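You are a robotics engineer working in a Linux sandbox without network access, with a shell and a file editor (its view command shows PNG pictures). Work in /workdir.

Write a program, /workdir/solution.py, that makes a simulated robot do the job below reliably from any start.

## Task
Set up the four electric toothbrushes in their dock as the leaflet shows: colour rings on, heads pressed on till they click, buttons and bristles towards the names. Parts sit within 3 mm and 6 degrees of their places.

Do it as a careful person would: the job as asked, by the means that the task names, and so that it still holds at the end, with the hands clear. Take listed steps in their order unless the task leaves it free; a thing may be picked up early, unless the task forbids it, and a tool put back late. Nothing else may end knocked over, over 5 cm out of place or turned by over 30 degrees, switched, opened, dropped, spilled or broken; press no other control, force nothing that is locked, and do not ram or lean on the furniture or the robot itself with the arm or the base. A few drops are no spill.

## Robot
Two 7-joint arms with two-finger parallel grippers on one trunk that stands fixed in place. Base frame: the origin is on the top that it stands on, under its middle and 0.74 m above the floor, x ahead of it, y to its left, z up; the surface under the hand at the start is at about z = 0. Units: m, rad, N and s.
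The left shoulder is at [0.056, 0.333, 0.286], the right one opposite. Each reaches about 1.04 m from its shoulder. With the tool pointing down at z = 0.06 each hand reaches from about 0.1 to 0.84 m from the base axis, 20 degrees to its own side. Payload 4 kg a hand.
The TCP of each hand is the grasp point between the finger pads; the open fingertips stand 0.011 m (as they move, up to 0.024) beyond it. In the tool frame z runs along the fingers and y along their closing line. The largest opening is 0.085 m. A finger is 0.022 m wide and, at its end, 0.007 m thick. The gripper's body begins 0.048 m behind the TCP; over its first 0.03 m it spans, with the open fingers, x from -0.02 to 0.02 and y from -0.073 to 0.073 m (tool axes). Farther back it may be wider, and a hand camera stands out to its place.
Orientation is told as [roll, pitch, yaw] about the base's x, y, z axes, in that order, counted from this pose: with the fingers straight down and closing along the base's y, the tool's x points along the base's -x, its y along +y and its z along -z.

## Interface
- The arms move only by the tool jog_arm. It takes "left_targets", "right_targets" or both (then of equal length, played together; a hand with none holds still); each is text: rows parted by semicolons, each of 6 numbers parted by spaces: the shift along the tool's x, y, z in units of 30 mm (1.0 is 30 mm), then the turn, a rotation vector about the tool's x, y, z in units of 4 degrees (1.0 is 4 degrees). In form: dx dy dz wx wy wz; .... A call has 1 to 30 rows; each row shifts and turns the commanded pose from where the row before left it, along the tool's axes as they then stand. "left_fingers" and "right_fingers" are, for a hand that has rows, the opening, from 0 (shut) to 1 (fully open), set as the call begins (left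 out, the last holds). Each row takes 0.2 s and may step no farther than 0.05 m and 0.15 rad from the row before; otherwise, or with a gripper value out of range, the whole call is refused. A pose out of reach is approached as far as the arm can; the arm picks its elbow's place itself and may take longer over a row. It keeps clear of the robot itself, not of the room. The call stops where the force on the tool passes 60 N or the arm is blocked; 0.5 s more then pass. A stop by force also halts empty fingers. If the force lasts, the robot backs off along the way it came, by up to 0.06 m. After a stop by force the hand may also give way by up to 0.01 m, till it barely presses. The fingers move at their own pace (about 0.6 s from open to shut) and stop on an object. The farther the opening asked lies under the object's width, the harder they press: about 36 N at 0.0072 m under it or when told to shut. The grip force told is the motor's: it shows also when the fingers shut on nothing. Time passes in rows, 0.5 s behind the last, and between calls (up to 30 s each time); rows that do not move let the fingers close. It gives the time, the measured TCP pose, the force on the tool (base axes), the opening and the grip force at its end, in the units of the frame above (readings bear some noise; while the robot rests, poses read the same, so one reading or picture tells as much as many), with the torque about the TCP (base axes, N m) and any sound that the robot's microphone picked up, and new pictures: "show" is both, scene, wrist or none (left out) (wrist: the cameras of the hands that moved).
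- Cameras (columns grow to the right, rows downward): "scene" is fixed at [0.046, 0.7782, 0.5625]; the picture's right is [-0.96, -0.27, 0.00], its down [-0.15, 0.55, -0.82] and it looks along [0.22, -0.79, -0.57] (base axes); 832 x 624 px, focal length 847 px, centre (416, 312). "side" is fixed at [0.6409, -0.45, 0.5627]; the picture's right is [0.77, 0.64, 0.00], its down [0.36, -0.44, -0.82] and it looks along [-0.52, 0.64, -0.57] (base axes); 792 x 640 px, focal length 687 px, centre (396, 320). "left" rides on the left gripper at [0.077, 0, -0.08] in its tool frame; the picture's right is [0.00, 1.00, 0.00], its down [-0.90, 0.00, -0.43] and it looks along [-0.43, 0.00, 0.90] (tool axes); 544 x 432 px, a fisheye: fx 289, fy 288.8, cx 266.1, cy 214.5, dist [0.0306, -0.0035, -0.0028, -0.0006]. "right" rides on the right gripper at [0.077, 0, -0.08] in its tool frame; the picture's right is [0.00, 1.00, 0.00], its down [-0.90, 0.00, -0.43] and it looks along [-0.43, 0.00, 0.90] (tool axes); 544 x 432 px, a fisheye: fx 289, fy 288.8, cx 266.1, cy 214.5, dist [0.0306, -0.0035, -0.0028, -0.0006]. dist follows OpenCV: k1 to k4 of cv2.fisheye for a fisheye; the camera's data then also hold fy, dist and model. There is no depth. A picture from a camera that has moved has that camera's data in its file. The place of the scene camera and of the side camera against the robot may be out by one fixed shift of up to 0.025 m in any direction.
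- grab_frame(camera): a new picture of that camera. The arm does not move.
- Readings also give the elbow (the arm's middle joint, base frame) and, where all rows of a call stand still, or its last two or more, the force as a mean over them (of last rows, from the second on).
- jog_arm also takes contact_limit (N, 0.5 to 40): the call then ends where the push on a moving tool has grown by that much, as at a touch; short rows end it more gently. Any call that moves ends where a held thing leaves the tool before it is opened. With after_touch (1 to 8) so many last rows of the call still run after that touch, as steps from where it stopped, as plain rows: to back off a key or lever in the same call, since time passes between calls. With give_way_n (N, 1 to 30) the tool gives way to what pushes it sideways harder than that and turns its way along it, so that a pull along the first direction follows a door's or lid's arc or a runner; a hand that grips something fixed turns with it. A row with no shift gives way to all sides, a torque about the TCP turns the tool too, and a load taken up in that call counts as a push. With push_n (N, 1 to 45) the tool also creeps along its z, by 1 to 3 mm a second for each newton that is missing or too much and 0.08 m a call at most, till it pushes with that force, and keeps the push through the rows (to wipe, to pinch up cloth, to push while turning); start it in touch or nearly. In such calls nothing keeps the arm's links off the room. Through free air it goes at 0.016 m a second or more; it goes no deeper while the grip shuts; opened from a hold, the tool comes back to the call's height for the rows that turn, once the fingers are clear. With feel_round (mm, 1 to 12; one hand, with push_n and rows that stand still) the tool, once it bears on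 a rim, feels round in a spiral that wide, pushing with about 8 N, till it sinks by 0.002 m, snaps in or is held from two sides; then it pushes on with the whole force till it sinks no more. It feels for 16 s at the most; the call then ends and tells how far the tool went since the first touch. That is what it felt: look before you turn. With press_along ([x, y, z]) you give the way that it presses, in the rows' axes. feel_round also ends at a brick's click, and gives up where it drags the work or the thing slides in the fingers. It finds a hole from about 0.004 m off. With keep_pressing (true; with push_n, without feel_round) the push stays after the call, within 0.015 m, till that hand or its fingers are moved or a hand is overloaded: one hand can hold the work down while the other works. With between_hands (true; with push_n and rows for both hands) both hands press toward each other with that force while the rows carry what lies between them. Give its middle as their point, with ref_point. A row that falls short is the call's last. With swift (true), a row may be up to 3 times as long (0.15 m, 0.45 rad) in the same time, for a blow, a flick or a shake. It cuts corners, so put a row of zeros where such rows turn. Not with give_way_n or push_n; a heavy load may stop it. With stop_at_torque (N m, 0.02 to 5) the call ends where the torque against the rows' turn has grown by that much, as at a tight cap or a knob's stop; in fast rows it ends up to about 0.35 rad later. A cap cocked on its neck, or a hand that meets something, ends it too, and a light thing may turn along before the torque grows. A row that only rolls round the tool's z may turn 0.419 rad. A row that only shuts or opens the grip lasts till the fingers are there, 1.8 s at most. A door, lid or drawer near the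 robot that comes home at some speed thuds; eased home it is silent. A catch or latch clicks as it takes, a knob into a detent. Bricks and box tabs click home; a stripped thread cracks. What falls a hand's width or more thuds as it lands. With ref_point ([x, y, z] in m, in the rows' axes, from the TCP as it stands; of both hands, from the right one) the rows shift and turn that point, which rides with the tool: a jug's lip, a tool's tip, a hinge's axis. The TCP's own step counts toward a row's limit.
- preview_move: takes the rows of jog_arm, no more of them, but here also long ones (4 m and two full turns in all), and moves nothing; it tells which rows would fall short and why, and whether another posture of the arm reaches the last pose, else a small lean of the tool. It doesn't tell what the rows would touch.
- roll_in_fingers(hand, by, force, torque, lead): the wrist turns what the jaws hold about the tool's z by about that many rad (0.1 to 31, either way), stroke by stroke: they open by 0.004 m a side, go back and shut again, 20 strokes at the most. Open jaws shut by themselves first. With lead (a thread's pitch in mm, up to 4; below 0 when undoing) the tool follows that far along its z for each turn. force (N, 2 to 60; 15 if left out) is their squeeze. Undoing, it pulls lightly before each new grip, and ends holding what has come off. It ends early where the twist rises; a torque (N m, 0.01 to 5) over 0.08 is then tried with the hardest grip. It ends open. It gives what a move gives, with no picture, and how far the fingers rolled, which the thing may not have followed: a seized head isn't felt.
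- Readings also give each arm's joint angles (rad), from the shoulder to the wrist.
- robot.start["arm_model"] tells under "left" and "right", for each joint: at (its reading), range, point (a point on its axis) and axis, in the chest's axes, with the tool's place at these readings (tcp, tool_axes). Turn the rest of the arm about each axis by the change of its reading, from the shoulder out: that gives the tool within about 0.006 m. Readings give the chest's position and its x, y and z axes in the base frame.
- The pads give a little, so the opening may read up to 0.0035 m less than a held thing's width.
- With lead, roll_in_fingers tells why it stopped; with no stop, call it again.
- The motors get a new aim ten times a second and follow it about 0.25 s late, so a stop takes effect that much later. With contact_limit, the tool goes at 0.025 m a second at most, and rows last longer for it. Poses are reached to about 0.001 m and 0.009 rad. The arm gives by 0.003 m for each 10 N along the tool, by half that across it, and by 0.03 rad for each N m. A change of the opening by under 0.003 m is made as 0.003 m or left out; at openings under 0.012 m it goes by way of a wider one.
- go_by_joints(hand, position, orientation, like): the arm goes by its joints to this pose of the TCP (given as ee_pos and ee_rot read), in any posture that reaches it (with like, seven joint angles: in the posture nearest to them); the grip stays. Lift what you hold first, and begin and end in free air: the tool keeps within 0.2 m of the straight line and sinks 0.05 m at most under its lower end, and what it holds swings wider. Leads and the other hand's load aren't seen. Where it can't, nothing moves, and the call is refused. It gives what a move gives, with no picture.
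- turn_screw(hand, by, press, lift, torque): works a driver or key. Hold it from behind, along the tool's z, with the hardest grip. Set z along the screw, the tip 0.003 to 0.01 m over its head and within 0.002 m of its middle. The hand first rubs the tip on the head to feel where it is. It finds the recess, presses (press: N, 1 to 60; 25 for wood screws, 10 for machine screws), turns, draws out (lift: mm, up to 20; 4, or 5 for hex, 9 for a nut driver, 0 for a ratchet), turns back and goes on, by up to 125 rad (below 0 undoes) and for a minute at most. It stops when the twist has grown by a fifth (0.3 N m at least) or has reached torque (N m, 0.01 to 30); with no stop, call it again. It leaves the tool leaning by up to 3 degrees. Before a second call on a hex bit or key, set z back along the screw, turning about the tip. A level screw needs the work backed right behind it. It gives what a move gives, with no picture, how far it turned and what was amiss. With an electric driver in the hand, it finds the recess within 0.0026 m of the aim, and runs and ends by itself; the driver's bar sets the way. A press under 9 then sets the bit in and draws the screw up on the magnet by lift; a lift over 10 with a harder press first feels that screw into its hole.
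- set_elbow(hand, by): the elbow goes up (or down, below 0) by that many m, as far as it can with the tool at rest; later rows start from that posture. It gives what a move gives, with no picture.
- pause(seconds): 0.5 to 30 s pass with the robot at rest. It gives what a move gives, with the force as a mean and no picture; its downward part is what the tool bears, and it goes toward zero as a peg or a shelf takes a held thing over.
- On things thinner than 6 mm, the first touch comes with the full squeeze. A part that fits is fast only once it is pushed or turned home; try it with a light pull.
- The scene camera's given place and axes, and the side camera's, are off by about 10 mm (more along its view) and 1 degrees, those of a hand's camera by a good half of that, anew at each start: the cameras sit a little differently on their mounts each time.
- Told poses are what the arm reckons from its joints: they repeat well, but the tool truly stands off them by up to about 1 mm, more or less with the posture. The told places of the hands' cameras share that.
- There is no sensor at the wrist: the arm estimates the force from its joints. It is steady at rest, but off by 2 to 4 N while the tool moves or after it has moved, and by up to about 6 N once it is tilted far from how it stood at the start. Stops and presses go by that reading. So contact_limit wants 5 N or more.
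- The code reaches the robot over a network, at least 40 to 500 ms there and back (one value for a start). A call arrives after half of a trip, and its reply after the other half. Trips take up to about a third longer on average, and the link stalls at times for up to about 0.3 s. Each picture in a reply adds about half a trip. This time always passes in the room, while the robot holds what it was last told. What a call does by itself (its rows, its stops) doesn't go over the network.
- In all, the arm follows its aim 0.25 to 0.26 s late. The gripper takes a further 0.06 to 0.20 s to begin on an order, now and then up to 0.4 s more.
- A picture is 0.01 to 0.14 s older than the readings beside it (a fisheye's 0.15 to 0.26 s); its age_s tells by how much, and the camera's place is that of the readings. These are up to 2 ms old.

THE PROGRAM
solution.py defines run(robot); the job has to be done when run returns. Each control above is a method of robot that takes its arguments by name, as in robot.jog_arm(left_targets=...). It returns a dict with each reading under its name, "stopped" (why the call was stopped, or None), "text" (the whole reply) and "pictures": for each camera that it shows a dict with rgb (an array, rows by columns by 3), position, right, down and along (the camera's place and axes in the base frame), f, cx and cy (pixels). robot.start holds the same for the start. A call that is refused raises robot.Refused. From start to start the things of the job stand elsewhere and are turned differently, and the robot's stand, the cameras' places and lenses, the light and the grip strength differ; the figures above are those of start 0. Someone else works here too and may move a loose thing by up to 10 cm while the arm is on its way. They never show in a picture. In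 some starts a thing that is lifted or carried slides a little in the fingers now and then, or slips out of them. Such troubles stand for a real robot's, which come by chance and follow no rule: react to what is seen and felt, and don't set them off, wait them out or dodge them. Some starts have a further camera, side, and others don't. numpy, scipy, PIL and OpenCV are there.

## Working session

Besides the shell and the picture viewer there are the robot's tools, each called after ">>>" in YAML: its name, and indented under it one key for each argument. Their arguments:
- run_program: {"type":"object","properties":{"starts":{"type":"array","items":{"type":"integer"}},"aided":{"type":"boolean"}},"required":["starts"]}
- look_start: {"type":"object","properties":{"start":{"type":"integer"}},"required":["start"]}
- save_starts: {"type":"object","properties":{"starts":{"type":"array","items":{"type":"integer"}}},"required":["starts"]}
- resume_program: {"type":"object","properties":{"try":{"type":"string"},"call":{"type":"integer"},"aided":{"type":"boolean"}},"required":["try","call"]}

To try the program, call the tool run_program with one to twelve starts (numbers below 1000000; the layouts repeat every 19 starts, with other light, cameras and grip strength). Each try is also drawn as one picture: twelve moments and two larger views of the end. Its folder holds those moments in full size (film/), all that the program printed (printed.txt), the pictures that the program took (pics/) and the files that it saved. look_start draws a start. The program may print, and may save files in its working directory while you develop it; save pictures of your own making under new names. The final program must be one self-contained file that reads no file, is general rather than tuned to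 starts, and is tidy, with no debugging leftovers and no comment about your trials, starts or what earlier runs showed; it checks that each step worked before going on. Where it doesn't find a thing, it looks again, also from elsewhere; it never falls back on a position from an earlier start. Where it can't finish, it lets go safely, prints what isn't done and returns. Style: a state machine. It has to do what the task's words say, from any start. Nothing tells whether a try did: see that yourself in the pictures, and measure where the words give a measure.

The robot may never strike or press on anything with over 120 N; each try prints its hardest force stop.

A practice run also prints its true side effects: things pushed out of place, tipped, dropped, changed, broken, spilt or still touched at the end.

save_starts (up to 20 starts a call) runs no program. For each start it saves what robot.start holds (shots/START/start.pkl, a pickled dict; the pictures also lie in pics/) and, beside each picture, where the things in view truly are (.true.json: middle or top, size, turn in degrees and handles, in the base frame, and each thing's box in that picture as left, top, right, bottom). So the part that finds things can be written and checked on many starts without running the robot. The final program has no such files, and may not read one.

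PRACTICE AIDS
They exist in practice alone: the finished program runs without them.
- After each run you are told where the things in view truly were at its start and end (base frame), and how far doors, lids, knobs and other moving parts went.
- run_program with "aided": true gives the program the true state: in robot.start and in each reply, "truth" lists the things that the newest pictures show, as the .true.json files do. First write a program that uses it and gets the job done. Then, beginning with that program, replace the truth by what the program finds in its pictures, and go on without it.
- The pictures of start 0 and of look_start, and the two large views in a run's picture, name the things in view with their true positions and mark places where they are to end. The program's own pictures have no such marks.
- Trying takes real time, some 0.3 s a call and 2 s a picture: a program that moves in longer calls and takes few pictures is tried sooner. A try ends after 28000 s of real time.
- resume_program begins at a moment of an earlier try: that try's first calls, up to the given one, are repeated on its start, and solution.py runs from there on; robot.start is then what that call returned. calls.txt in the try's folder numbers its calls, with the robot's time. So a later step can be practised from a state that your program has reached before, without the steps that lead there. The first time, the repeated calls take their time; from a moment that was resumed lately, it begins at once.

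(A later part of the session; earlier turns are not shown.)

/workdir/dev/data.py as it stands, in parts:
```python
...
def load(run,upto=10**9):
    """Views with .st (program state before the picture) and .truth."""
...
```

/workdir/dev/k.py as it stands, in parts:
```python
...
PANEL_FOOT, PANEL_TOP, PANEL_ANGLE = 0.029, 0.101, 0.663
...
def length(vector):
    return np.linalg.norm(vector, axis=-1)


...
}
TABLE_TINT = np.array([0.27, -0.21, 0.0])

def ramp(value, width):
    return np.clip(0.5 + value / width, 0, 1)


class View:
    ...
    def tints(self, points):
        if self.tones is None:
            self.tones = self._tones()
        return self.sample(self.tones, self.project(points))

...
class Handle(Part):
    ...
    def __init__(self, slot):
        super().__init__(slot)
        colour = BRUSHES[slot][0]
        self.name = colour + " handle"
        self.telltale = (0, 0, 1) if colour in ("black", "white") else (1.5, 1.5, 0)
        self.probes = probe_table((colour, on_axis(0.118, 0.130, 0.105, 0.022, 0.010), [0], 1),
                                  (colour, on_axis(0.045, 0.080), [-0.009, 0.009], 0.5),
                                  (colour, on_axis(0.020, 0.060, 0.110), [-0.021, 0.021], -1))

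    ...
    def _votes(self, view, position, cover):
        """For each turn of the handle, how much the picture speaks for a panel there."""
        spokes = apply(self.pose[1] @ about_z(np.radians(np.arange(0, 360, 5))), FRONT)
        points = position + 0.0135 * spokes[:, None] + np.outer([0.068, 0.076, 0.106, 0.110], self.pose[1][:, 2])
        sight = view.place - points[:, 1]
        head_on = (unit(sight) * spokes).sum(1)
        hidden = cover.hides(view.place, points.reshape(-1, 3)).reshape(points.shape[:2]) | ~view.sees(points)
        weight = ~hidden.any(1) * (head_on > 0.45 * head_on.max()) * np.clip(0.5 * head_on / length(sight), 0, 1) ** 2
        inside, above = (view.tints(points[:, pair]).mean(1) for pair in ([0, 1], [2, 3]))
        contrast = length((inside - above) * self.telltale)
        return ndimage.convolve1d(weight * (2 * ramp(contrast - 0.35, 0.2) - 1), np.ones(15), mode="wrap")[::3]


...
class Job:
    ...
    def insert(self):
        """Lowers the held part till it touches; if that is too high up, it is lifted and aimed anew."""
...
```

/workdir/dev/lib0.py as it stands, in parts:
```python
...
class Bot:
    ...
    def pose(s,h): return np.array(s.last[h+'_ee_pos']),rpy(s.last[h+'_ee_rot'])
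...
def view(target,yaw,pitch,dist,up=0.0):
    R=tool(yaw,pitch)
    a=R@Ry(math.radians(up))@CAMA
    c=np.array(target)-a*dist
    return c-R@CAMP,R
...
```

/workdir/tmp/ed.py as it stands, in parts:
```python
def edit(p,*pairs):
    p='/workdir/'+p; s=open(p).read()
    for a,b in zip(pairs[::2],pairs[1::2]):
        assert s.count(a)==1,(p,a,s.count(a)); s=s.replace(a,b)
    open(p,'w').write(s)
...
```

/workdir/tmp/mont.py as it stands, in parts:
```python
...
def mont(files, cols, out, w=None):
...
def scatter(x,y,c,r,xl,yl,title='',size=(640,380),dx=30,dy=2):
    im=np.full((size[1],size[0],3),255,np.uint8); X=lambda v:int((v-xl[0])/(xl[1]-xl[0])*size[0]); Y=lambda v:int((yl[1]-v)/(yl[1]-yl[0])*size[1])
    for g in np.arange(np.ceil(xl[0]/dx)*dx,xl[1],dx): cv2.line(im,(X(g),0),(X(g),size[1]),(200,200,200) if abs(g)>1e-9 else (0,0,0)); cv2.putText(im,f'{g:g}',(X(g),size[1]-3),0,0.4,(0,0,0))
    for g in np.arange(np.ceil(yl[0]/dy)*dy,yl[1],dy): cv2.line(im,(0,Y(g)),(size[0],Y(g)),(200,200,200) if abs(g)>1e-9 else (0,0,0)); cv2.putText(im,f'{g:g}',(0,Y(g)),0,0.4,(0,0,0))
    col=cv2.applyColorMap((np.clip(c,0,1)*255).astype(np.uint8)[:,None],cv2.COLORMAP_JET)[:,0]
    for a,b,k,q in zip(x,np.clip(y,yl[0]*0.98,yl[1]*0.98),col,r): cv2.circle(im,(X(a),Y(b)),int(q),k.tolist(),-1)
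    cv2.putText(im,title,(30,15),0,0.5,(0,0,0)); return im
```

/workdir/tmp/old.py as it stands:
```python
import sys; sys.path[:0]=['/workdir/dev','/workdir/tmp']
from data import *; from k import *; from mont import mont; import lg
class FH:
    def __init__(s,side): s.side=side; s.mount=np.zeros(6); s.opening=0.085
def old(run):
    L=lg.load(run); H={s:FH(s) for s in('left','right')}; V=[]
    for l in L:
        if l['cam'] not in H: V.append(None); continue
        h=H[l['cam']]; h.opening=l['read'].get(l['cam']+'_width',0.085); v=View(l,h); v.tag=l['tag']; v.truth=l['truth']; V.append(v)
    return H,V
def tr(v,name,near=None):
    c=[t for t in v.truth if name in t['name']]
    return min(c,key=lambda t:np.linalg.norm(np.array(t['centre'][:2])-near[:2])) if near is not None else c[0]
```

```bash
cd /workdir; cat dev/drive.py; cat dev/data.py; cat dev/harness.py; cat solution.py; cat tmp/ed.py; cat tmp/mont.py
```

```text
"""Dev wrapper: logs each state and compares with the truth when aided."""
import time,pickle,os,traceback
import numpy as np, math
import k
from k import *
from harness import Tap
def tname(part):
    return {Handle:BRUSHES[part.slot][0]+' toothbrush handle',Ring:BRUSHES[part.slot][1]+' brush ring',Head:'fresh brush head'}[type(part)]
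def tpose(part,truth):
    c=[t for t in truth or [] if t['name']==tname(part)]
    if not c or part.pose is None: return None
    mid=part.pose[0]+part.pose[1][:,2]*{Handle:0.085,Ring:0.004,Head:0.0385}[type(part)]+(part.pose[1]@FRONT*0.002 if type(part) is Head else 0)
    t=min(c,key=lambda t:length(np.array(t['centre'])-mid)); return t,mid
def perr(part,truth):
    r=tpose(part,truth)
    if r is None: return '?'
    t,mid=r; d=(mid-t['centre'])*1000; a=np.degrees(wrap(yaw_of(part.pose[1])-np.radians(t['yaw'])))
    return f"({d[0]:.0f},{d[1]:.0f},{d[2]:.0f}"+('' if type(part) is Ring else f",{a:.0f}°")+(f",tilt{t['tilt']}" if t['tilt']>1 else '')+')'
def short(p): return '-' if p is None else type(p).__name__[:2]+str(p.slot)
class Dev(Job):
    def __init__(s,robot):
        s.tap=robot; super().__init__(robot); s.f=open('log.txt','w'); s.t0=time.time(); s.snap=open('snap.pkl','wb'); s.line=[]
    def log(s,*a): print(*a,file=s.f,flush=True)
    def see(s,pose=None):
        st=dict(dock=s.scene.dock,holder=s.scene.holder,parts=[dict(p.__dict__,probes=None) for p in s.scene.parts],held=s.scene.held and s.scene.parts.index(s.scene.held),grip=s.grip,mount={h.side:h.mount for h in s.hands},state=s.state.name,part=s.part and s.scene.parts.index(s.part))
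        try: v=super().see(pose)
        finally: pickle.dump((s.tap.n,st),s.snap); s.snap.flush()
        if s.scene.held: s.log(f'   #{s.tap.n} held {perr(s.part,s.tap.truth)} sup {s.fit.support:.2f} n{s.fit.count} grip {(s.grip[0]*1000).round(1)}')
        return v
    def step(s,state):
        s.state=state; t=time.time(); c=time.process_time(); n=s.tap.n
        try: nx=super().step(state)
        except Trouble as e:
            s.log(f'#{n}-{s.tap.n} {state.name} {short(s.part)} TROUBLE {e}'); print(f'#{s.tap.n}',end=' '); raise
        x=''; T=s.tap.truth
        if state is State.CHOOSE and nx is State.GRASP: x=f'{s.plan.hand.side} cost {s.plan.cost:.1f} pitch {np.degrees(math.acos(min(1,-s.plan.grip[1][2,2]))):.0f} rise {s.plan.rise:.2f} aside {s.plan.aside}'
        if state in (State.SURVEY,State.SEARCH,State.VERIFY): x=' '.join(short(p)+('LOST' if p.lost else perr(p,T)) for p in s.scene.parts)
        if state is State.INSPECT: x=' '.join(f'{short(p)}{perr(p,T)}d{np.degrees(p.yaw_doubt):.1f}' for p in s.scene.parts[:4] if not p.lost)
        if state is State.INSERT: x=f'gap {s.gap*1000:.1f} F {s.hand.force}'
        if state in (State.PRESS,State.TAMP): x=f'home {s.part.home}'
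        if state is State.RELEASE: x=perr(s.part,T)
        s.log(f'#{n}-{s.tap.n} {state.name} {short(s.part)} {x} [{time.time()-t:.0f}s cpu{time.process_time()-c:.1f}]')
        return nx
def drive(robot):
    np.set_printoptions(precision=1,suppress=True,linewidth=200)
    robot=Tap(robot); j=Dev(robot)
    om=j.scene.measure
    def m(part,view,doubt=0.006,stays=False):
        r=om(part,view,doubt,stays)
        if not stays: j.log(f'   #{robot.n} measure {short(part)} {r} {perr(part,robot.truth)} d{np.degrees(part.yaw_doubt):.1f}')
        return r
    j.scene.measure=m
    try: j.run()
    except Exception: j.log(traceback.format_exc()); print(traceback.format_exc()[-600:])
    print(f'{time.time()-j.t0:.0f}s cpu {time.process_time():.0f} calls {robot.n}')
import pickle,glob,os,sys,cv2,numpy as np
import k
from lay import truth as shot_truth
class FakeRobot:
    class Refused(Exception): pass
def entries(run):
    out=[]
    with open(f'/workdir/runs/{run}/tap.pkl','rb') as f:
        while True:
            try: out.append(pickle.load(f))
            except Exception: break
    files=sorted(glob.glob(f'/workdir/runs/{run}/pics/*.png')); by={}
    for f in files: by.setdefault(os.path.basename(f)[4:-4],[]).append(f)
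    for n,name,kw,o in out:
        if isinstance(o,dict):
            for c,p in o.get('pictures',{}).items():
                p['file']=by[c].pop(0) if by.get(c) else None
    return out
def withrgb(o):
    o=dict(o); o['pictures']={c:dict(p,rgb=cv2.imread(p['file'])[:,:,::-1].copy()) for c,p in o.get('pictures',{}).items() if c in('left','right')}; return o
def views(run,upto=10**9):
    E=entries(run); r=FakeRobot(); r.start=withrgb(E[0][3]); H={s:k.Hand(r,s) for s in('left','right')}; V=[]
    for n,name,kw,o in E[1:]:
        if n>upto: break
        if not isinstance(o,dict) or 'left_ee_pos' not in o: continue
        o=withrgb(o)
        for h in H.values(): h.note(o)
        for s,h in H.items():
            if s in o['pictures']:
                v=h.view; v.n=n; v.reply=o; v.robot=[l for g in H.values() for l in g.chain.links(g.joints)[:4 if g is h else 6]]; V.append(v)
    return H,V
def layout(run): return int(run.split('start')[1])%19
SURVEYS=sorted([os.path.basename(d) for d in glob.glob('/workdir/runs/00[78]_*')],key=layout)
def pose_of(t,foot=0.0): return np.array([*t['centre'][:2],foot]),k.about_z(np.radians(t['yaw']))
def overlay(view,edges_list=(),box=None,z=3,pts=()):
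    if box is None:
        px=np.concatenate([e.pixels for e in edges_list]+[np.zeros((0,2))]+list(pts)); 
        if not len(px): px=view.centre[None]
        lo=np.maximum(px.min(0)-12,0).astype(int); hi=np.minimum(px.max(0)+12,view.size).astype(int); box=(*lo,*hi)
    x0,y0,x1,y1=box; im=cv2.resize(view.rgb[y0:y1,x0:x1,::-1],None,fx=z,fy=z,interpolation=cv2.INTER_CUBIC)
    def dot(p,c): cv2.circle(im,tuple((((p-[x0,y0])+0.5)*z*16-8).astype(int).tolist()),16,c,-1,cv2.LINE_AA,4)
    for e in edges_list:
        for p,o,f in zip(e.pixels,e.offset,e.found): dot(p,(0,255,0) if f and abs(o)<0.8 else (0,0,255))
    for P in pts:
        for p in P: dot(p,(255,255,0))
    return im
def robot_space(v):
    sp=k.Space()
    for l in v.robot: sp.add_capsule(*l)
    sp.add_capsule([0,0,0.09],[-0.17,0,0.8],0.018); sp.add_capsule([0,0,0.01],[0,0,0.02],0.045); sp.add_box([-0.0175,0,0.075],np.eye(3),[0.0925,0.03,0.025])
    return sp
def err(p,p0,sym=360):
    if p is None: return 'NONE'
    a=(np.degrees(k.yaw_of(p[1])-k.yaw_of(p0[1]))+sym/2)%sym-sym/2
    return f'({(p[0][0]-p0[0][0])*1000:.1f},{(p[0][1]-p0[0][1])*1000:.1f},{a:.1f})'
def snaps(run):
    out={}
    with open(f'/workdir/runs/{run}/snap.pkl','rb') as f:
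        while True:
            try: n,st=pickle.load(f); out[n]=st
            except Exception: break
    return out
def load(run,upto=10**9):
    """Views with .st (program state before the picture) and .truth."""
    H,V=views(run,upto); S=snaps(run); V=[v for v in V if v.n in S]
    for v in V:
        v.st=S[v.n]; v.truth=v.reply.get('truth'); v.arms=k.Space()
        for l in v.robot: v.arms.add_capsule(*l)
        v.screen(k.Space(v.arms,k.camera_mast()))
    for s,h in H.items():
        m=V[-1].st['mount'][s]
        if isinstance(m,tuple): h.mount=m
    if not isinstance(m,tuple): recal(H,[v for v in V if v.st['state']=='SURVEY'][:12])
    for v in V: v.screen(k.Space(v.arms,k.camera_mast())); v.tones=None
    return H,V
def scene_at(H,v):
    sc=k.Scene(list(H.values())); st=v.st; sc.dock,sc.holder=st['dock'],st['holder']
    for p,d in zip(sc.parts,st['parts']): p.__dict__.update({a:(b.copy() if isinstance(b,np.ndarray) else b) for a,b in d.items() if a not in('probes','telltale')})
    if st['held'] is not None:
        sc.held=sc.parts[st['held']]; sc.held.pose=k.compose(v.tool,st['grip'])
    return sc
def true_pose(v,name):
    for t in v.truth:
        if t['name']==name: return pose_of(t,t['foot_top_z'][0])

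def recal(H,S):
    for h in H.values(): h.mount=np.zeros(3),np.eye(3); k.sight_fingers([v for v in S if v.hand is h])
    return k.find_dock(S,None,True)
def survey_views(run):
    H,V=views(run); V=V[:12] if len(V)<40 else V
    for v in V:
        v.arms=k.Space()
        for l in v.robot: v.arms.add_capsule(*l)
        v.screen(k.Space(v.arms,k.camera_mast()))
    return H,V
import pickle, time, copy
class Tap:
    """Logs calls and replies (dev only)."""
    def __init__(s,robot):
        s._r=robot; s.start=robot.start; s.Refused=robot.Refused; s.truth=robot.start.get('truth'); s._f=open('tap.pkl','wb'); s.n=0; s.spent={}
        s._put('start',{},robot.start)
    def _put(s,name,kw,o):
        if isinstance(o,dict):
            o=dict(o); o['pictures']={c:{k:v for k,v in p.items() if k!='rgb'} for c,p in o.get('pictures',{}).items()}
        pickle.dump((s.n,name,kw,o),s._f); s._f.flush()
    def __getattr__(s,name):
        def f(**kw):
            s.n+=1; t=time.time()
            try: o=getattr(s._r,name)(**kw)
            except s._r.Refused as e: s._put(name,kw,str(e)); raise
            k=name+('+pic' if o.get('pictures') else ''); a=s.spent.setdefault(k,[0,0]); a[0]+=1; a[1]=round(a[1]+time.time()-t,1)
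            if o.get('pictures') and 'truth' in o: s.truth=o['truth']
            s._put(name,kw,o); return o
        return f
import sys
sys.path.insert(0,'/workdir/dev')
from drive import drive
def run(robot): drive(robot)
def edit(p,*pairs):
    p='/workdir/'+p; s=open(p).read()
    for a,b in zip(pairs[::2],pairs[1::2]):
        assert s.count(a)==1,(p,a,s.count(a)); s=s.replace(a,b)
    open(p,'w').write(s)
def between(p,a,b,new):
    p='/workdir/'+p; s=open(p).read(); i=s.index(a); j=s.index(b,i) if b else len(s); open(p,'w').write(s[:i]+new+s[j:])
import cv2, numpy as np, sys
def mont(files, cols, out, w=None):
    ims=[cv2.imread(f) if isinstance(f,str) else f for f in files]
    if w: ims=[cv2.resize(i,(w,int(i.shape[0]*w/i.shape[1])),interpolation=cv2.INTER_AREA if w<i.shape[1] else cv2.INTER_CUBIC) for i in ims]
    H=max(i.shape[0] for i in ims); W=max(i.shape[1] for i in ims)
    rows=(len(ims)+cols-1)//cols
    M=np.zeros((rows*H,cols*W,3),np.uint8)
    for k,i in enumerate(ims):
        M[(k//cols)*H:(k//cols)*H+i.shape[0],(k%cols)*W:(k%cols)*W+i.shape[1]]=i
    cv2.imwrite(out,M)
if __name__=='__main__':
    mont(sys.argv[4:],int(sys.argv[2]),sys.argv[1],int(sys.argv[3]) or None)
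def scatter(x,y,c,r,xl,yl,title='',size=(640,380),dx=30,dy=2):
    im=np.full((size[1],size[0],3),255,np.uint8); X=lambda v:int((v-xl[0])/(xl[1]-xl[0])*size[0]); Y=lambda v:int((yl[1]-v)/(yl[1]-yl[0])*size[1])
    for g in np.arange(np.ceil(xl[0]/dx)*dx,xl[1],dx): cv2.line(im,(X(g),0),(X(g),size[1]),(200,200,200) if abs(g)>1e-9 else (0,0,0)); cv2.putText(im,f'{g:g}',(X(g),size[1]-3),0,0.4,(0,0,0))
    for g in np.arange(np.ceil(yl[0]/dy)*dy,yl[1],dy): cv2.line(im,(0,Y(g)),(size[0],Y(g)),(200,200,200) if abs(g)>1e-9 else (0,0,0)); cv2.putText(im,f'{g:g}',(0,Y(g)),0,0.4,(0,0,0))
    col=cv2.applyColorMap((np.clip(c,0,1)*255).astype(np.uint8)[:,None],cv2.COLORMAP_JET)[:,0]
    for a,b,k,q in zip(x,np.clip(y,yl[0]*0.98,yl[1]*0.98),col,r): cv2.circle(im,(X(a),Y(b)),int(q),k.tolist(),-1)
    cv2.putText(im,title,(30,15),0,0.5,(0,0,0)); return im
```

```bash
cd /workdir; cat tmp/u16.py; echo ------; cat tmp/u17.py; echo ------; cat tmp/u18.py
```

```text
from old import *
import drive
np.set_printoptions(precision=1,suppress=True,linewidth=200)
from u10 import true_scene
R=[]; rng=np.random.default_rng(0)
for run in sys.argv[1:]:
    H,V=load(run)
    for v in V:
        sc=true_scene(H,v,None)
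        for p in sc.parts[:4]:
            if p.lost or length(p.pose[0]-v.place)>0.55 or p.slot==v.st['held']: continue
            P=p.pose; p.settle((P[0]+rng.normal(0,0.001,3)*(1,1,0),about_z(rng.uniform(0,6.3))))
            ok=sc.measure(p,v,0.004,True); eye=(v.place-P[0])@P[1]
            R.append((p.slot,ok,math.degrees(math.atan2(eye[0],-eye[1])),length(eye-BUTTON),np.degrees(wrap(yaw_of(p.pose[1])-yaw_of(P[1]))),np.degrees(p.yaw_doubt),v.n,p.votes.max()))
            if abs(R[-1][4])>4 and R[-1][5]<5 or abs(R[-1][4])>20 and R[-1][5]<50: print(run,np.array(R[-1]))
            p.pose=P
        v.tones=None
R=np.array(R)
for s in range(4):
    a=R[R[:,0]==s]; b=a[(np.abs(a[:,2])<60)&(a[:,3]<0.37)]; c=a[a[:,5]<3]
    print(s,len(a),'ok %.2f'%a[:,1].mean(),'facing',len(b),'read %.2f'%(b[:,5]<3).mean(),'err',np.percentile(np.abs(c[:,4]),[50,90,100]),len(c))
------
from old import *
import pickle
from u10 import true_scene
R=[]; Z=[0.02,0.04,0.058,0.076,0.096,0.106,0.112]
def add(v,sc,ri):
    for p in sc.parts[:4]:
        if p.lost or length(p.pose[0]-v.place)>0.55 or (hasattr(v,'st') and p.slot==v.st['held']): continue
        f=sc.fit(p,[v],0.003)
        if f.support<0.35 or f.count<20: continue
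        a=np.radians(np.arange(0,360,5)); spokes=apply(p.pose[1]@about_z(a),FRONT)
        pts=f.pose[0]+0.0135*spokes[:,None]+np.outer(Z,UP); sight=v.place-pts[:,3]; ho=(unit(sight)*spokes).sum(1)
        hid=sc.cover(p).hides(v.place,pts.reshape(-1,3)).reshape(pts.shape[:2])|~v.sees(pts)
        ok=~hid[:,2:].any(1)&(ho>0.45*ho.max())&(ho>0.1); t=v.tints(pts)
        for i in np.flatnonzero(ok): R.append((p.slot,ri,np.degrees(wrap(a[i])),ho[i],length(sight[i]),p.pose[0][2],*t[i].ravel()))
    v.tones=None
for ri,run in enumerate(sys.argv[1:]):
    H,V=load(run)
    for v in V: add(v,true_scene(H,v,None),ri)
for ri,run in enumerate(SURVEYS):
    H,V=views(run); T=shot_truth(layout(run))
    for v in V: v.arms=robot_space(v); v.screen(v.arms)
    recal(H,V)
    for v in V: v.screen(v.arms); v.truth=[x for n,x in T.items() if n!='heads']+T['heads']; add(v,true_scene(H,v,None),100+ri)
np.save('/workdir/tmp/spokes.npy',np.array(R))
------
import numpy as np,sys; sys.path.insert(0,'/workdir/tmp')
from mont import *
R=np.load('/workdir/tmp/spokes.npy'); ims=[]
for s in range(4):
    a=R[(R[:,0]==s)&(R[:,3]/R[:,4]>0.7)&((np.abs(R[:,2])<33)|(np.abs(R[:,2])>45))]; T=a[:,6:].reshape(len(a),-1,3); pan=np.abs(a[:,2])<35
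    ins=T[:,2:4].mean(1); ab=T[:,5:].mean(1); d=ins-ab; r=np.full(len(a),1)
    if s<2: ims+= [scatter(ins[:,2],d[:,2],0.1+0.8*pan,r,(-2.2,1.2),(-1.5,2),f'{s}: light inside vs step',dx=0.5,dy=0.5,size=(500,350)), scatter(ins[:,2],np.hypot(ins[:,0],ins[:,1]),0.1+0.8*pan,r,(-2.2,1.2),(0,0.8),'light vs sat',dx=0.5,dy=0.1,size=(500,350))]
    else: ims+=[scatter(np.hypot(ins[:,0],ins[:,1]),np.hypot(d[:,0],d[:,1]),0.1+0.8*pan,r,(0,1.2),(0,1),f'{s}: sat inside vs tint step',dx=0.2,dy=0.1,size=(500,350))]
mont(ims,3,'/workdir/tmp/a.png')
```

View /workdir/tmp/a.png

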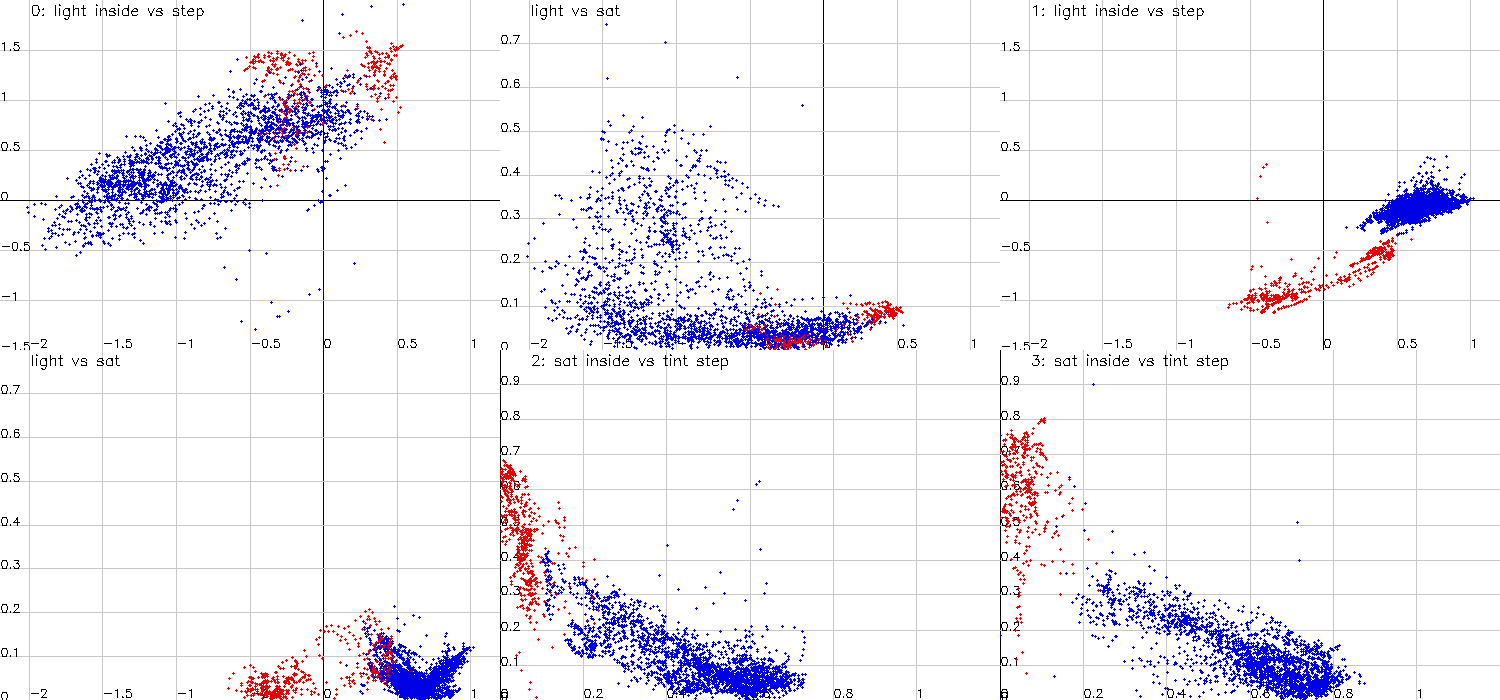

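```bash
cd /workdir/tmp; cat > u19.py <<'E'
import numpy as np,sys; sys.path.insert(0,'/workdir/tmp')
from mont import *
R=np.load('/workdir/tmp/spokes.npy'); ims=[]
for docked in (0,1):
    a=R[(R[:,0]==0)&((np.abs(R[:,2])<33)|(np.abs(R[:,2])>45))&((R[:,5]>0.01)==docked)]; T=a[:,6:].reshape(len(a),-1,3); pan=np.abs(a[:,2])<35; r=np.full(len(a),1)
    c=0.1+0.8*pan
    ims+=[scatter(a[:,3],T[:,3,2],c,r,(0,1),(-2.2,1.2),f'docked {docked}: head_on vs light at 76',dx=0.2,dy=0.5,size=(500,350)),
          scatter(a[:,3],T[:,4,2]-T[:,5,2],c,r,(0,1),(-1,2),f'head_on vs step 96-106',dx=0.2,dy=0.5,size=(500,350)),
          scatter(a[:,3],np.minimum(T[:,2,2],T[:,3,2])-T[:,5,2],c,r,(0,1),(-1,2),f'head_on vs step min(58,76)-106',dx=0.2,dy=0.5,size=(500,350))]
mont(ims,3,'/workdir/tmp/a.png')
E
python u19.py; cat u15.py; cat old.py; cat u10.py
```

```text
from old import *
import drive
np.set_printoptions(precision=1,suppress=True,linewidth=200)
run=sys.argv[1]; s=int(sys.argv[2]); ns=[int(a) for a in sys.argv[3:]]
H,V=load(run,max(ns)); ims=[]
for n in ns:
    v=next(v for v in V if v.n==n); sc=scene_at(H,v); p=sc.parts[s]; P=true_pose(v,drive.tname(p)); p.pose=P
    f=sc.fit(p,[v],0.006); eye=(v.place-P[0])@P[1]; d=length(eye-BUTTON)
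    g=Fit(lambda eye: np.concatenate([handle_outline(eye), panel_outline(eye)]),f.pose,[v],(0.001,0.001,0.001,0.003,0.003,0.15),1/d,sc.cover(p),P[1])
    pn=Fit(panel_outline,g.pose,[v],(1e-5,)*6,1.5,sc.cover(p))
    print(n,'az %.0f d %.2f sup %.2f n%d'%(math.degrees(math.atan2(eye[0],-eye[1])),d,f.support,f.count),err(f.pose,P),'spin %.1f doubt %.1f panel %.2f n%d'%(np.degrees(g.change[5]),np.degrees(g.doubt[5]),pn.support,pn.count),p._votes(v,f.pose[0],sc.cover(p))[[-2,-1,0,1,2]])
    v.rgb=(255*(v.rgb/255.)**0.7).astype(np.uint8); im=overlay(v,g.edges,z=4); ims.append(im[:420,:400])
mont(ims,4,'/workdir/tmp/a.png')
import sys; sys.path[:0]=['/workdir/dev','/workdir/tmp']
from data import *; from k import *; from mont import mont; import lg
class FH:
    def __init__(s,side): s.side=side; s.mount=np.zeros(6); s.opening=0.085
def old(run):
    L=lg.load(run); H={s:FH(s) for s in('left','right')}; V=[]
    for l in L:
        if l['cam'] not in H: V.append(None); continue
        h=H[l['cam']]; h.opening=l['read'].get(l['cam']+'_width',0.085); v=View(l,h); v.tag=l['tag']; v.truth=l['truth']; V.append(v)
    return H,V
def tr(v,name,near=None):
    c=[t for t in v.truth if name in t['name']]
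    return min(c,key=lambda t:np.linalg.norm(np.array(t['centre'][:2])-near[:2])) if near is not None else c[0]
from old import *
import drive
np.set_printoptions(precision=2,suppress=True,linewidth=200)
def true_scene(H,v,last):
    sc=Scene(list(H.values())); heads=[t for t in v.truth if 'head' in t['name']]
    for p in sc.parts:
        t=(heads[p.slot:p.slot+1] if isinstance(p,Head) else [t for t in v.truth if t['name']==drive.tname(p)])
        if t and t[0]['tilt']<2:
            t=t[0]; P=pose_of(t,t['foot_top_z'][0])
            if isinstance(p,Head): P=P[0]-0.002*P[1]@FRONT,P[1]
            p.settle(P)
    return sc
if __name__=='__main__':
  R=[]; rng=np.random.default_rng(0); ims=[]
  for run in sys.argv[1:]:
    H,V=load(run)
    for v in V:
        sc=true_scene(H,v,None)
        for i,p in enumerate(sc.parts):
            if p.lost or length(p.pose[0]-v.place)>0.5 or i==v.st['held']: continue
            g=grid([-0.003,0,0.003],[-0.003,0,0.003],[0]); a=rng.uniform(0,6.3); sh=rng.uniform(0.03,0.1)*np.array([np.cos(a),np.sin(a),0])
            r=[]
            for d in (0,sh):
                t,s=p.resemblance([v],p.pose[0]+g+d,p.pose[1],sc.cover(p),alone=False); r.append((t/(s+1e-9)).max() if s.min()>0.75 else np.nan)
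            R.append((i,*r))
            if r[0]<0.25 and len(ims)<12:
                print(run,v.n,drive.short(p),r[0]); ims.append(cv2.resize(overlay(v,pts=[v.project(p.pose[0]+p.probes[1][:,:3]@p.pose[1].T)],z=3),(250,250)))
        v.tones=None
  R=np.array(R)
  for i in range(12):
    a=R[R[:,0]==i]; print(i,len(a),'true',np.nanpercentile(a[:,1],[0,5,50]),'moved',np.nanpercentile(a[:,2],[50,75,90]))
  if ims: mont(ims,6,'/workdir/tmp/a.png')
```

View /workdir/tmp/a.png

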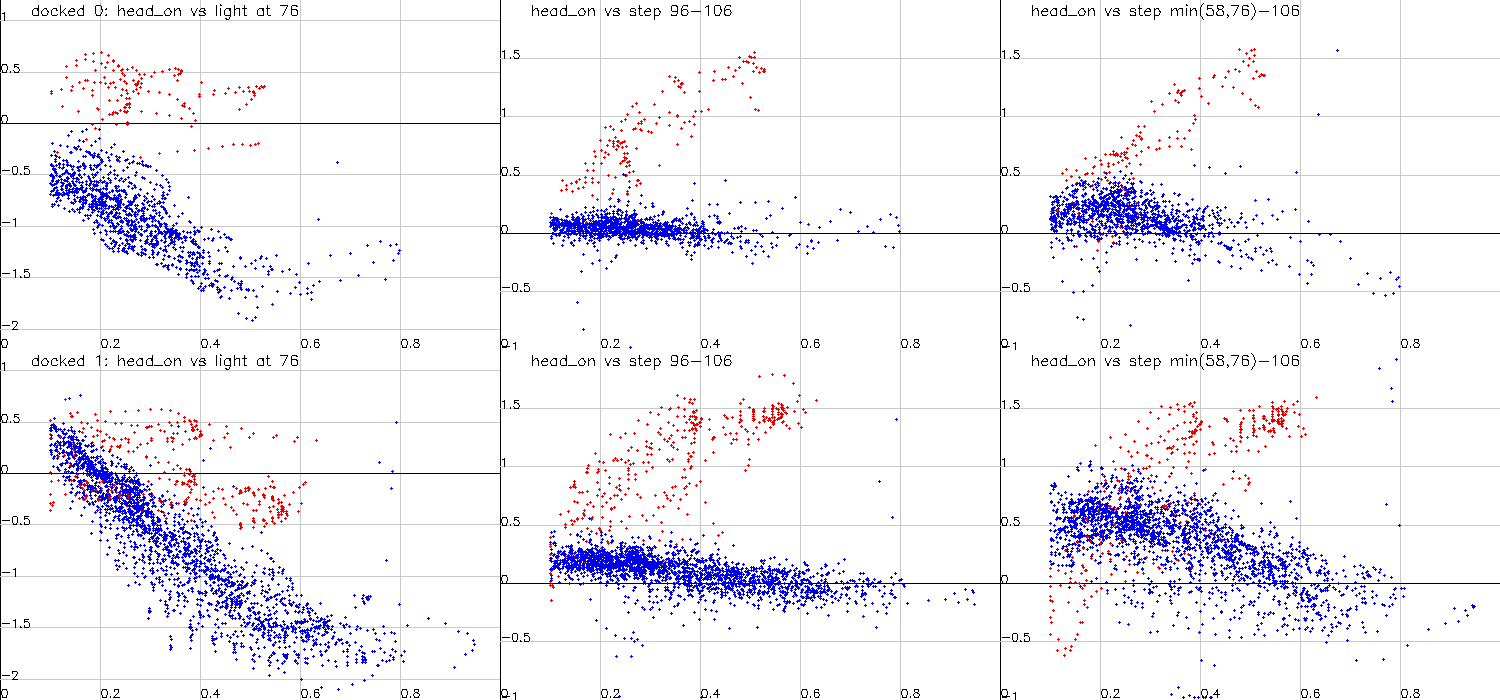

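```bash
cd /workdir/tmp; cat > u19.py <<'E'
import numpy as np,sys; sys.path.insert(0,'/workdir/tmp')
from mont import *
R=np.load('/workdir/tmp/spokes.npy'); ims=[]
for mode in (0,1):
  for s in (1,2,3):
    a=R[(R[:,0]==s)&((np.abs(R[:,2])<33)|(np.abs(R[:,2])>45))]; T=a[:,6:].reshape(len(a),-1,3); pan=np.abs(a[:,2])<35; r=np.full(len(a),1)
    c=0.1+0.8*pan; d=(T[:,4] if mode==0 else (T[:,4]+T[:,3])/2)-T[:,5]
    y=-d[:,2] if s==1 else np.hypot(T[:,5,0],T[:,5,1])-np.hypot((d+T[:,5])[:,0],(d+T[:,5])[:,1])
    ims+=[scatter(a[:,3],y,c,r,(0,1),(-0.4,1.3),f'slot {s} mode {mode}',dx=0.2,dy=0.2,size=(500,350))]
mont(ims,3,'/workdir/tmp/a.png')
E
python u19.py && echo ok
```

```text
ok
```

View /workdir/tmp/a.png

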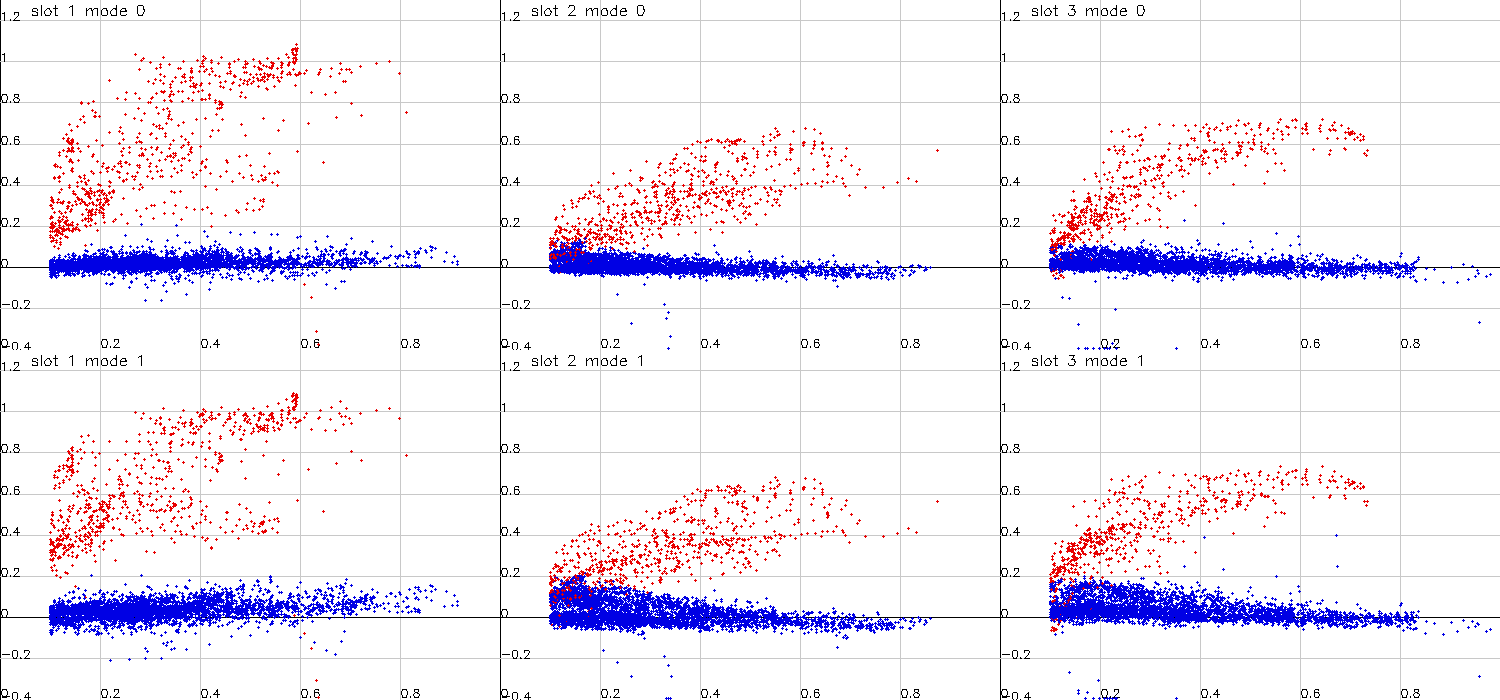

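```bash
cd /workdir; python - <<'E'
import sys; sys.path.insert(0,'tmp')
from ed import *
edit('src/g_parts.py',
'''        self.telltale = (0, 0, 1) if colour in ("black", "white") else (1.5, 1.5, 0)
''','''        self.telltale = PANEL_STEPS[colour]
''',
'''np.outer([0.068, 0.076, 0.106, 0.110], self.pose[1][:, 2])
        sight = view.place - points[:, 1]
''','''np.outer([PANEL_TOP - 0.005, PANEL_TOP + 0.005], self.pose[1][:, 2])
        sight = view.place - points[:, 0]
''',
'''        weight = ~hidden.any(1) * (head_on > 0.45 * head_on.max()) * np.clip(0.5 * head_on / length(sight), 0, 1) ** 2
        inside, above = (view.tints(points[:, pair]).mean(1) for pair in ([0, 1], [2, 3]))
        contrast = length((inside - above) * self.telltale)
        return ndimage.convolve1d(weight * (2 * ramp(contrast - 0.35, 0.2) - 1), np.ones(15), mode="wrap")[::3]
''','''        plain = ~hidden.any(1) & (head_on > max(0.45 * head_on.max(), 0.14))
        weight = plain * np.clip(0.5 * head_on / length(sight), 0, 1) ** 2
        contrast = (view.tints(points[:, 0]) - view.tints(points[:, 1])) @ self.telltale
        return ndimage.convolve1d(weight * np.clip(4 * (contrast - 1), -1, 1), np.ones(15), mode="wrap")[::3]
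''')
edit('src/d_view.py','''TABLE_TINT =''','''# Weights under which the change in tint from a handle's body to its grey panel sums to more than 1.
PANEL_STEPS = {"black": (0, 0, 2.4), "white": (0, 0, -5.9), "pink": (-7.8, -2.9, 0), "green": (5.3, 4.8, 0)}
TABLE_TINT =''')
E
cat src/*.py > dev/k.py; cd tmp; export OPENBLAS_NUM_THREADS=1; (python u16.py 013_start1 012_start2 > o1.txt 2>&1 &) ; python u16.py 013_start9 013_start2 012_start9 > o2.txt 2>&1; sleep 20; cat o1.txt o2.txt
```

```text
013_start1 [   1.      1.    -97.1     0.25 -112.32    8.59  191.      4.  ]
012_start2 [   3.      1.   -110.16    0.32  -58.89    8.59  268.      3.  ]
0 227 ok 0.70 facing 34 read 0.32 err [1.17 1.84 2.41] 16
1 225 ok 0.73 facing 31 read 0.29 err [0.58 1.13 1.72] 17
2 223 ok 0.78 facing 44 read 0.45 err [0.65 0.81 1.93] 21
3 226 ok 0.70 facing 45 read 0.29 err [0.92 1.62 3.38] 18
0 150 ok 0.72 facing 36 read 0.31 err [0.68 1.32 1.9 ] 11
1 143 ok 0.78 facing 33 read 0.39 err [0.61 1.16 1.26] 15
2 157 ok 0.81 facing 43 read 0.44 err [0.55 1.6  2.07] 20
3 155 ok 0.63 facing 33 read 0.27 err [0.59 1.97 2.05] 12
```

```bash
cd /workdir/tmp; cat u12.py; export OPENBLAS_NUM_THREADS=1; python u12.py 013_start1 013_start2 013_start9 012_start2 012_start9 2>&1 | cut -c1-220 | head -90
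```

```text
from old import *
import drive
np.set_printoptions(precision=1,suppress=True,linewidth=200)
for run in sys.argv[1:]:
    E=entries(run); S=snaps(run); last=None; o=''
    for n,name,kw,r in E:
        if isinstance(r,dict) and r.get('stopped') and 'asked' not in r['stopped']: o+=f' STOP#{n} {name} z{[r[s+"_ee_pos"][2] for s in ("left","right")]}'
        if n not in S or S[n]['held'] is None or not isinstance(r,dict): continue
        i=S[n]['held']; side=[c for c in r['pictures'] if c in('left','right')][0]
        P=np.array(r[side+'_ee_pos']); A=Rotation.from_euler('xyz',r[side+'_ee_rot']).as_matrix()@TOOL_DOWN
        nm=drive.tname((Handle,Ring,Head)[i//4](i%4)); c=[t for t in r['truth'] if t['name']==nm]
        if not c: continue
        t=min(c,key=lambda t:length(np.array(t['centre'])-P)); d=(t['centre']-P)@A*1000
        if i!=last: o+=f'\n{i} pitch{np.degrees(np.arccos(-A[2,2])):.0f} '; prev=None
        if prev is None or length(d-prev)>1.5 or abs(t['tilt']-pt)>2: o+=f' #{n}({d[0]:.0f},{d[1]:.0f},{d[2]:.0f},t{t["tilt"]})'; prev=d; pt=t['tilt']
        last=i
    print(run,o)
013_start1 
0 pitch30  #53(12,1,39,t0)
1 pitch15  #75(-5,-1,42,t0) #79(-6,0,42,t0)
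2 pitch15  #96(-7,-0,43,t0) #100(-8,1,42,t1)
3 pitch30  #118(-13,-1,41,t1) #121(-14,-0,40,t1)
1 pitch0  #143(-0,-1,43,t0)
4 pitch15  #167(6,-1,22,t0) STOP#168 go_by_joints z[0.9786, 0.265] #187(1,-0,21,t180) #191(1,-0,22,t176)
0 pitch0  #208(1,0,42,t0)
5 pitch15  #232(8,-0,22,t0) #234(8,0,24,t0) #236(9,0,24,t9) #248(9,-0,25,t5) #285(8,-0,24,t1) #323(-1,0,22,t0) #325(-1,-0,24,t2)
6 pitch30  #355(10,-0,25,t0)
7 pitch0  #379(-1,-0,22,t0)
8 pitch15  #400(5,-1,45,t1)
2 pitch0  #429(1,-1,43,t0)
9 pitch15  #458(-6,0,47,t1) #462(-6,-1,46,t1)
10 pitch15  #489(-6,0,46,t0) #493(-6,-1,46,t0)
11 pitch0  #526(-1,-0,48,t0)
013_start2 
0 pitch15  #40(-6,0,42,t0) STOP#61 jog_arm z[0.3366, 0.9786]
1 pitch15  #61(16,0,337,t91)
2 pitch15  #82(-7,-0,43,t0)
3 pitch0  #106(-0,0,43,t1) #111(1,0,46,t1)
013_start9 
0 pitch15  #45(-8,1,42,t1)
1 pitch0  #66(1,0,44,t0)
2 pitch0  #87(1,1,44,t0)
3 pitch0  #108(-0,0,43,t0)
5 pitch15  #195(7,-0,23,t0) #199(6,0,23,t10) #211(7,-0,23,t3) #245(0,-0,22,t0) #247(1,0,21,t5)
6 pitch0  #274(0,-0,23,t0) #282(1,0,22,t5)
7 pitch15  #299(7,-0,23,t0)
012_start2 
0 pitch15  #40(6,-0,42,t1)
1 pitch15  #61(-7,-0,45,t0)
2 pitch15  #82(-7,0,44,t0)
3 pitch0  #106(1,-1,45,t1)
1 pitch15  #130(7,-0,42,t1)
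2 pitch0  #198(2,-1,43,t2) STOP#227 jog_arm z[0.9788, 0.2888]
3 pitch1  #227(5,0,184,t1)
012_start9 
0 pitch15  #48(9,-0,41,t0)
1 pitch1  #69(3,-0,43,t0)
2 pitch0  #97(2,1,45,t0)
3 pitch0  #118(3,1,44,t0)
```

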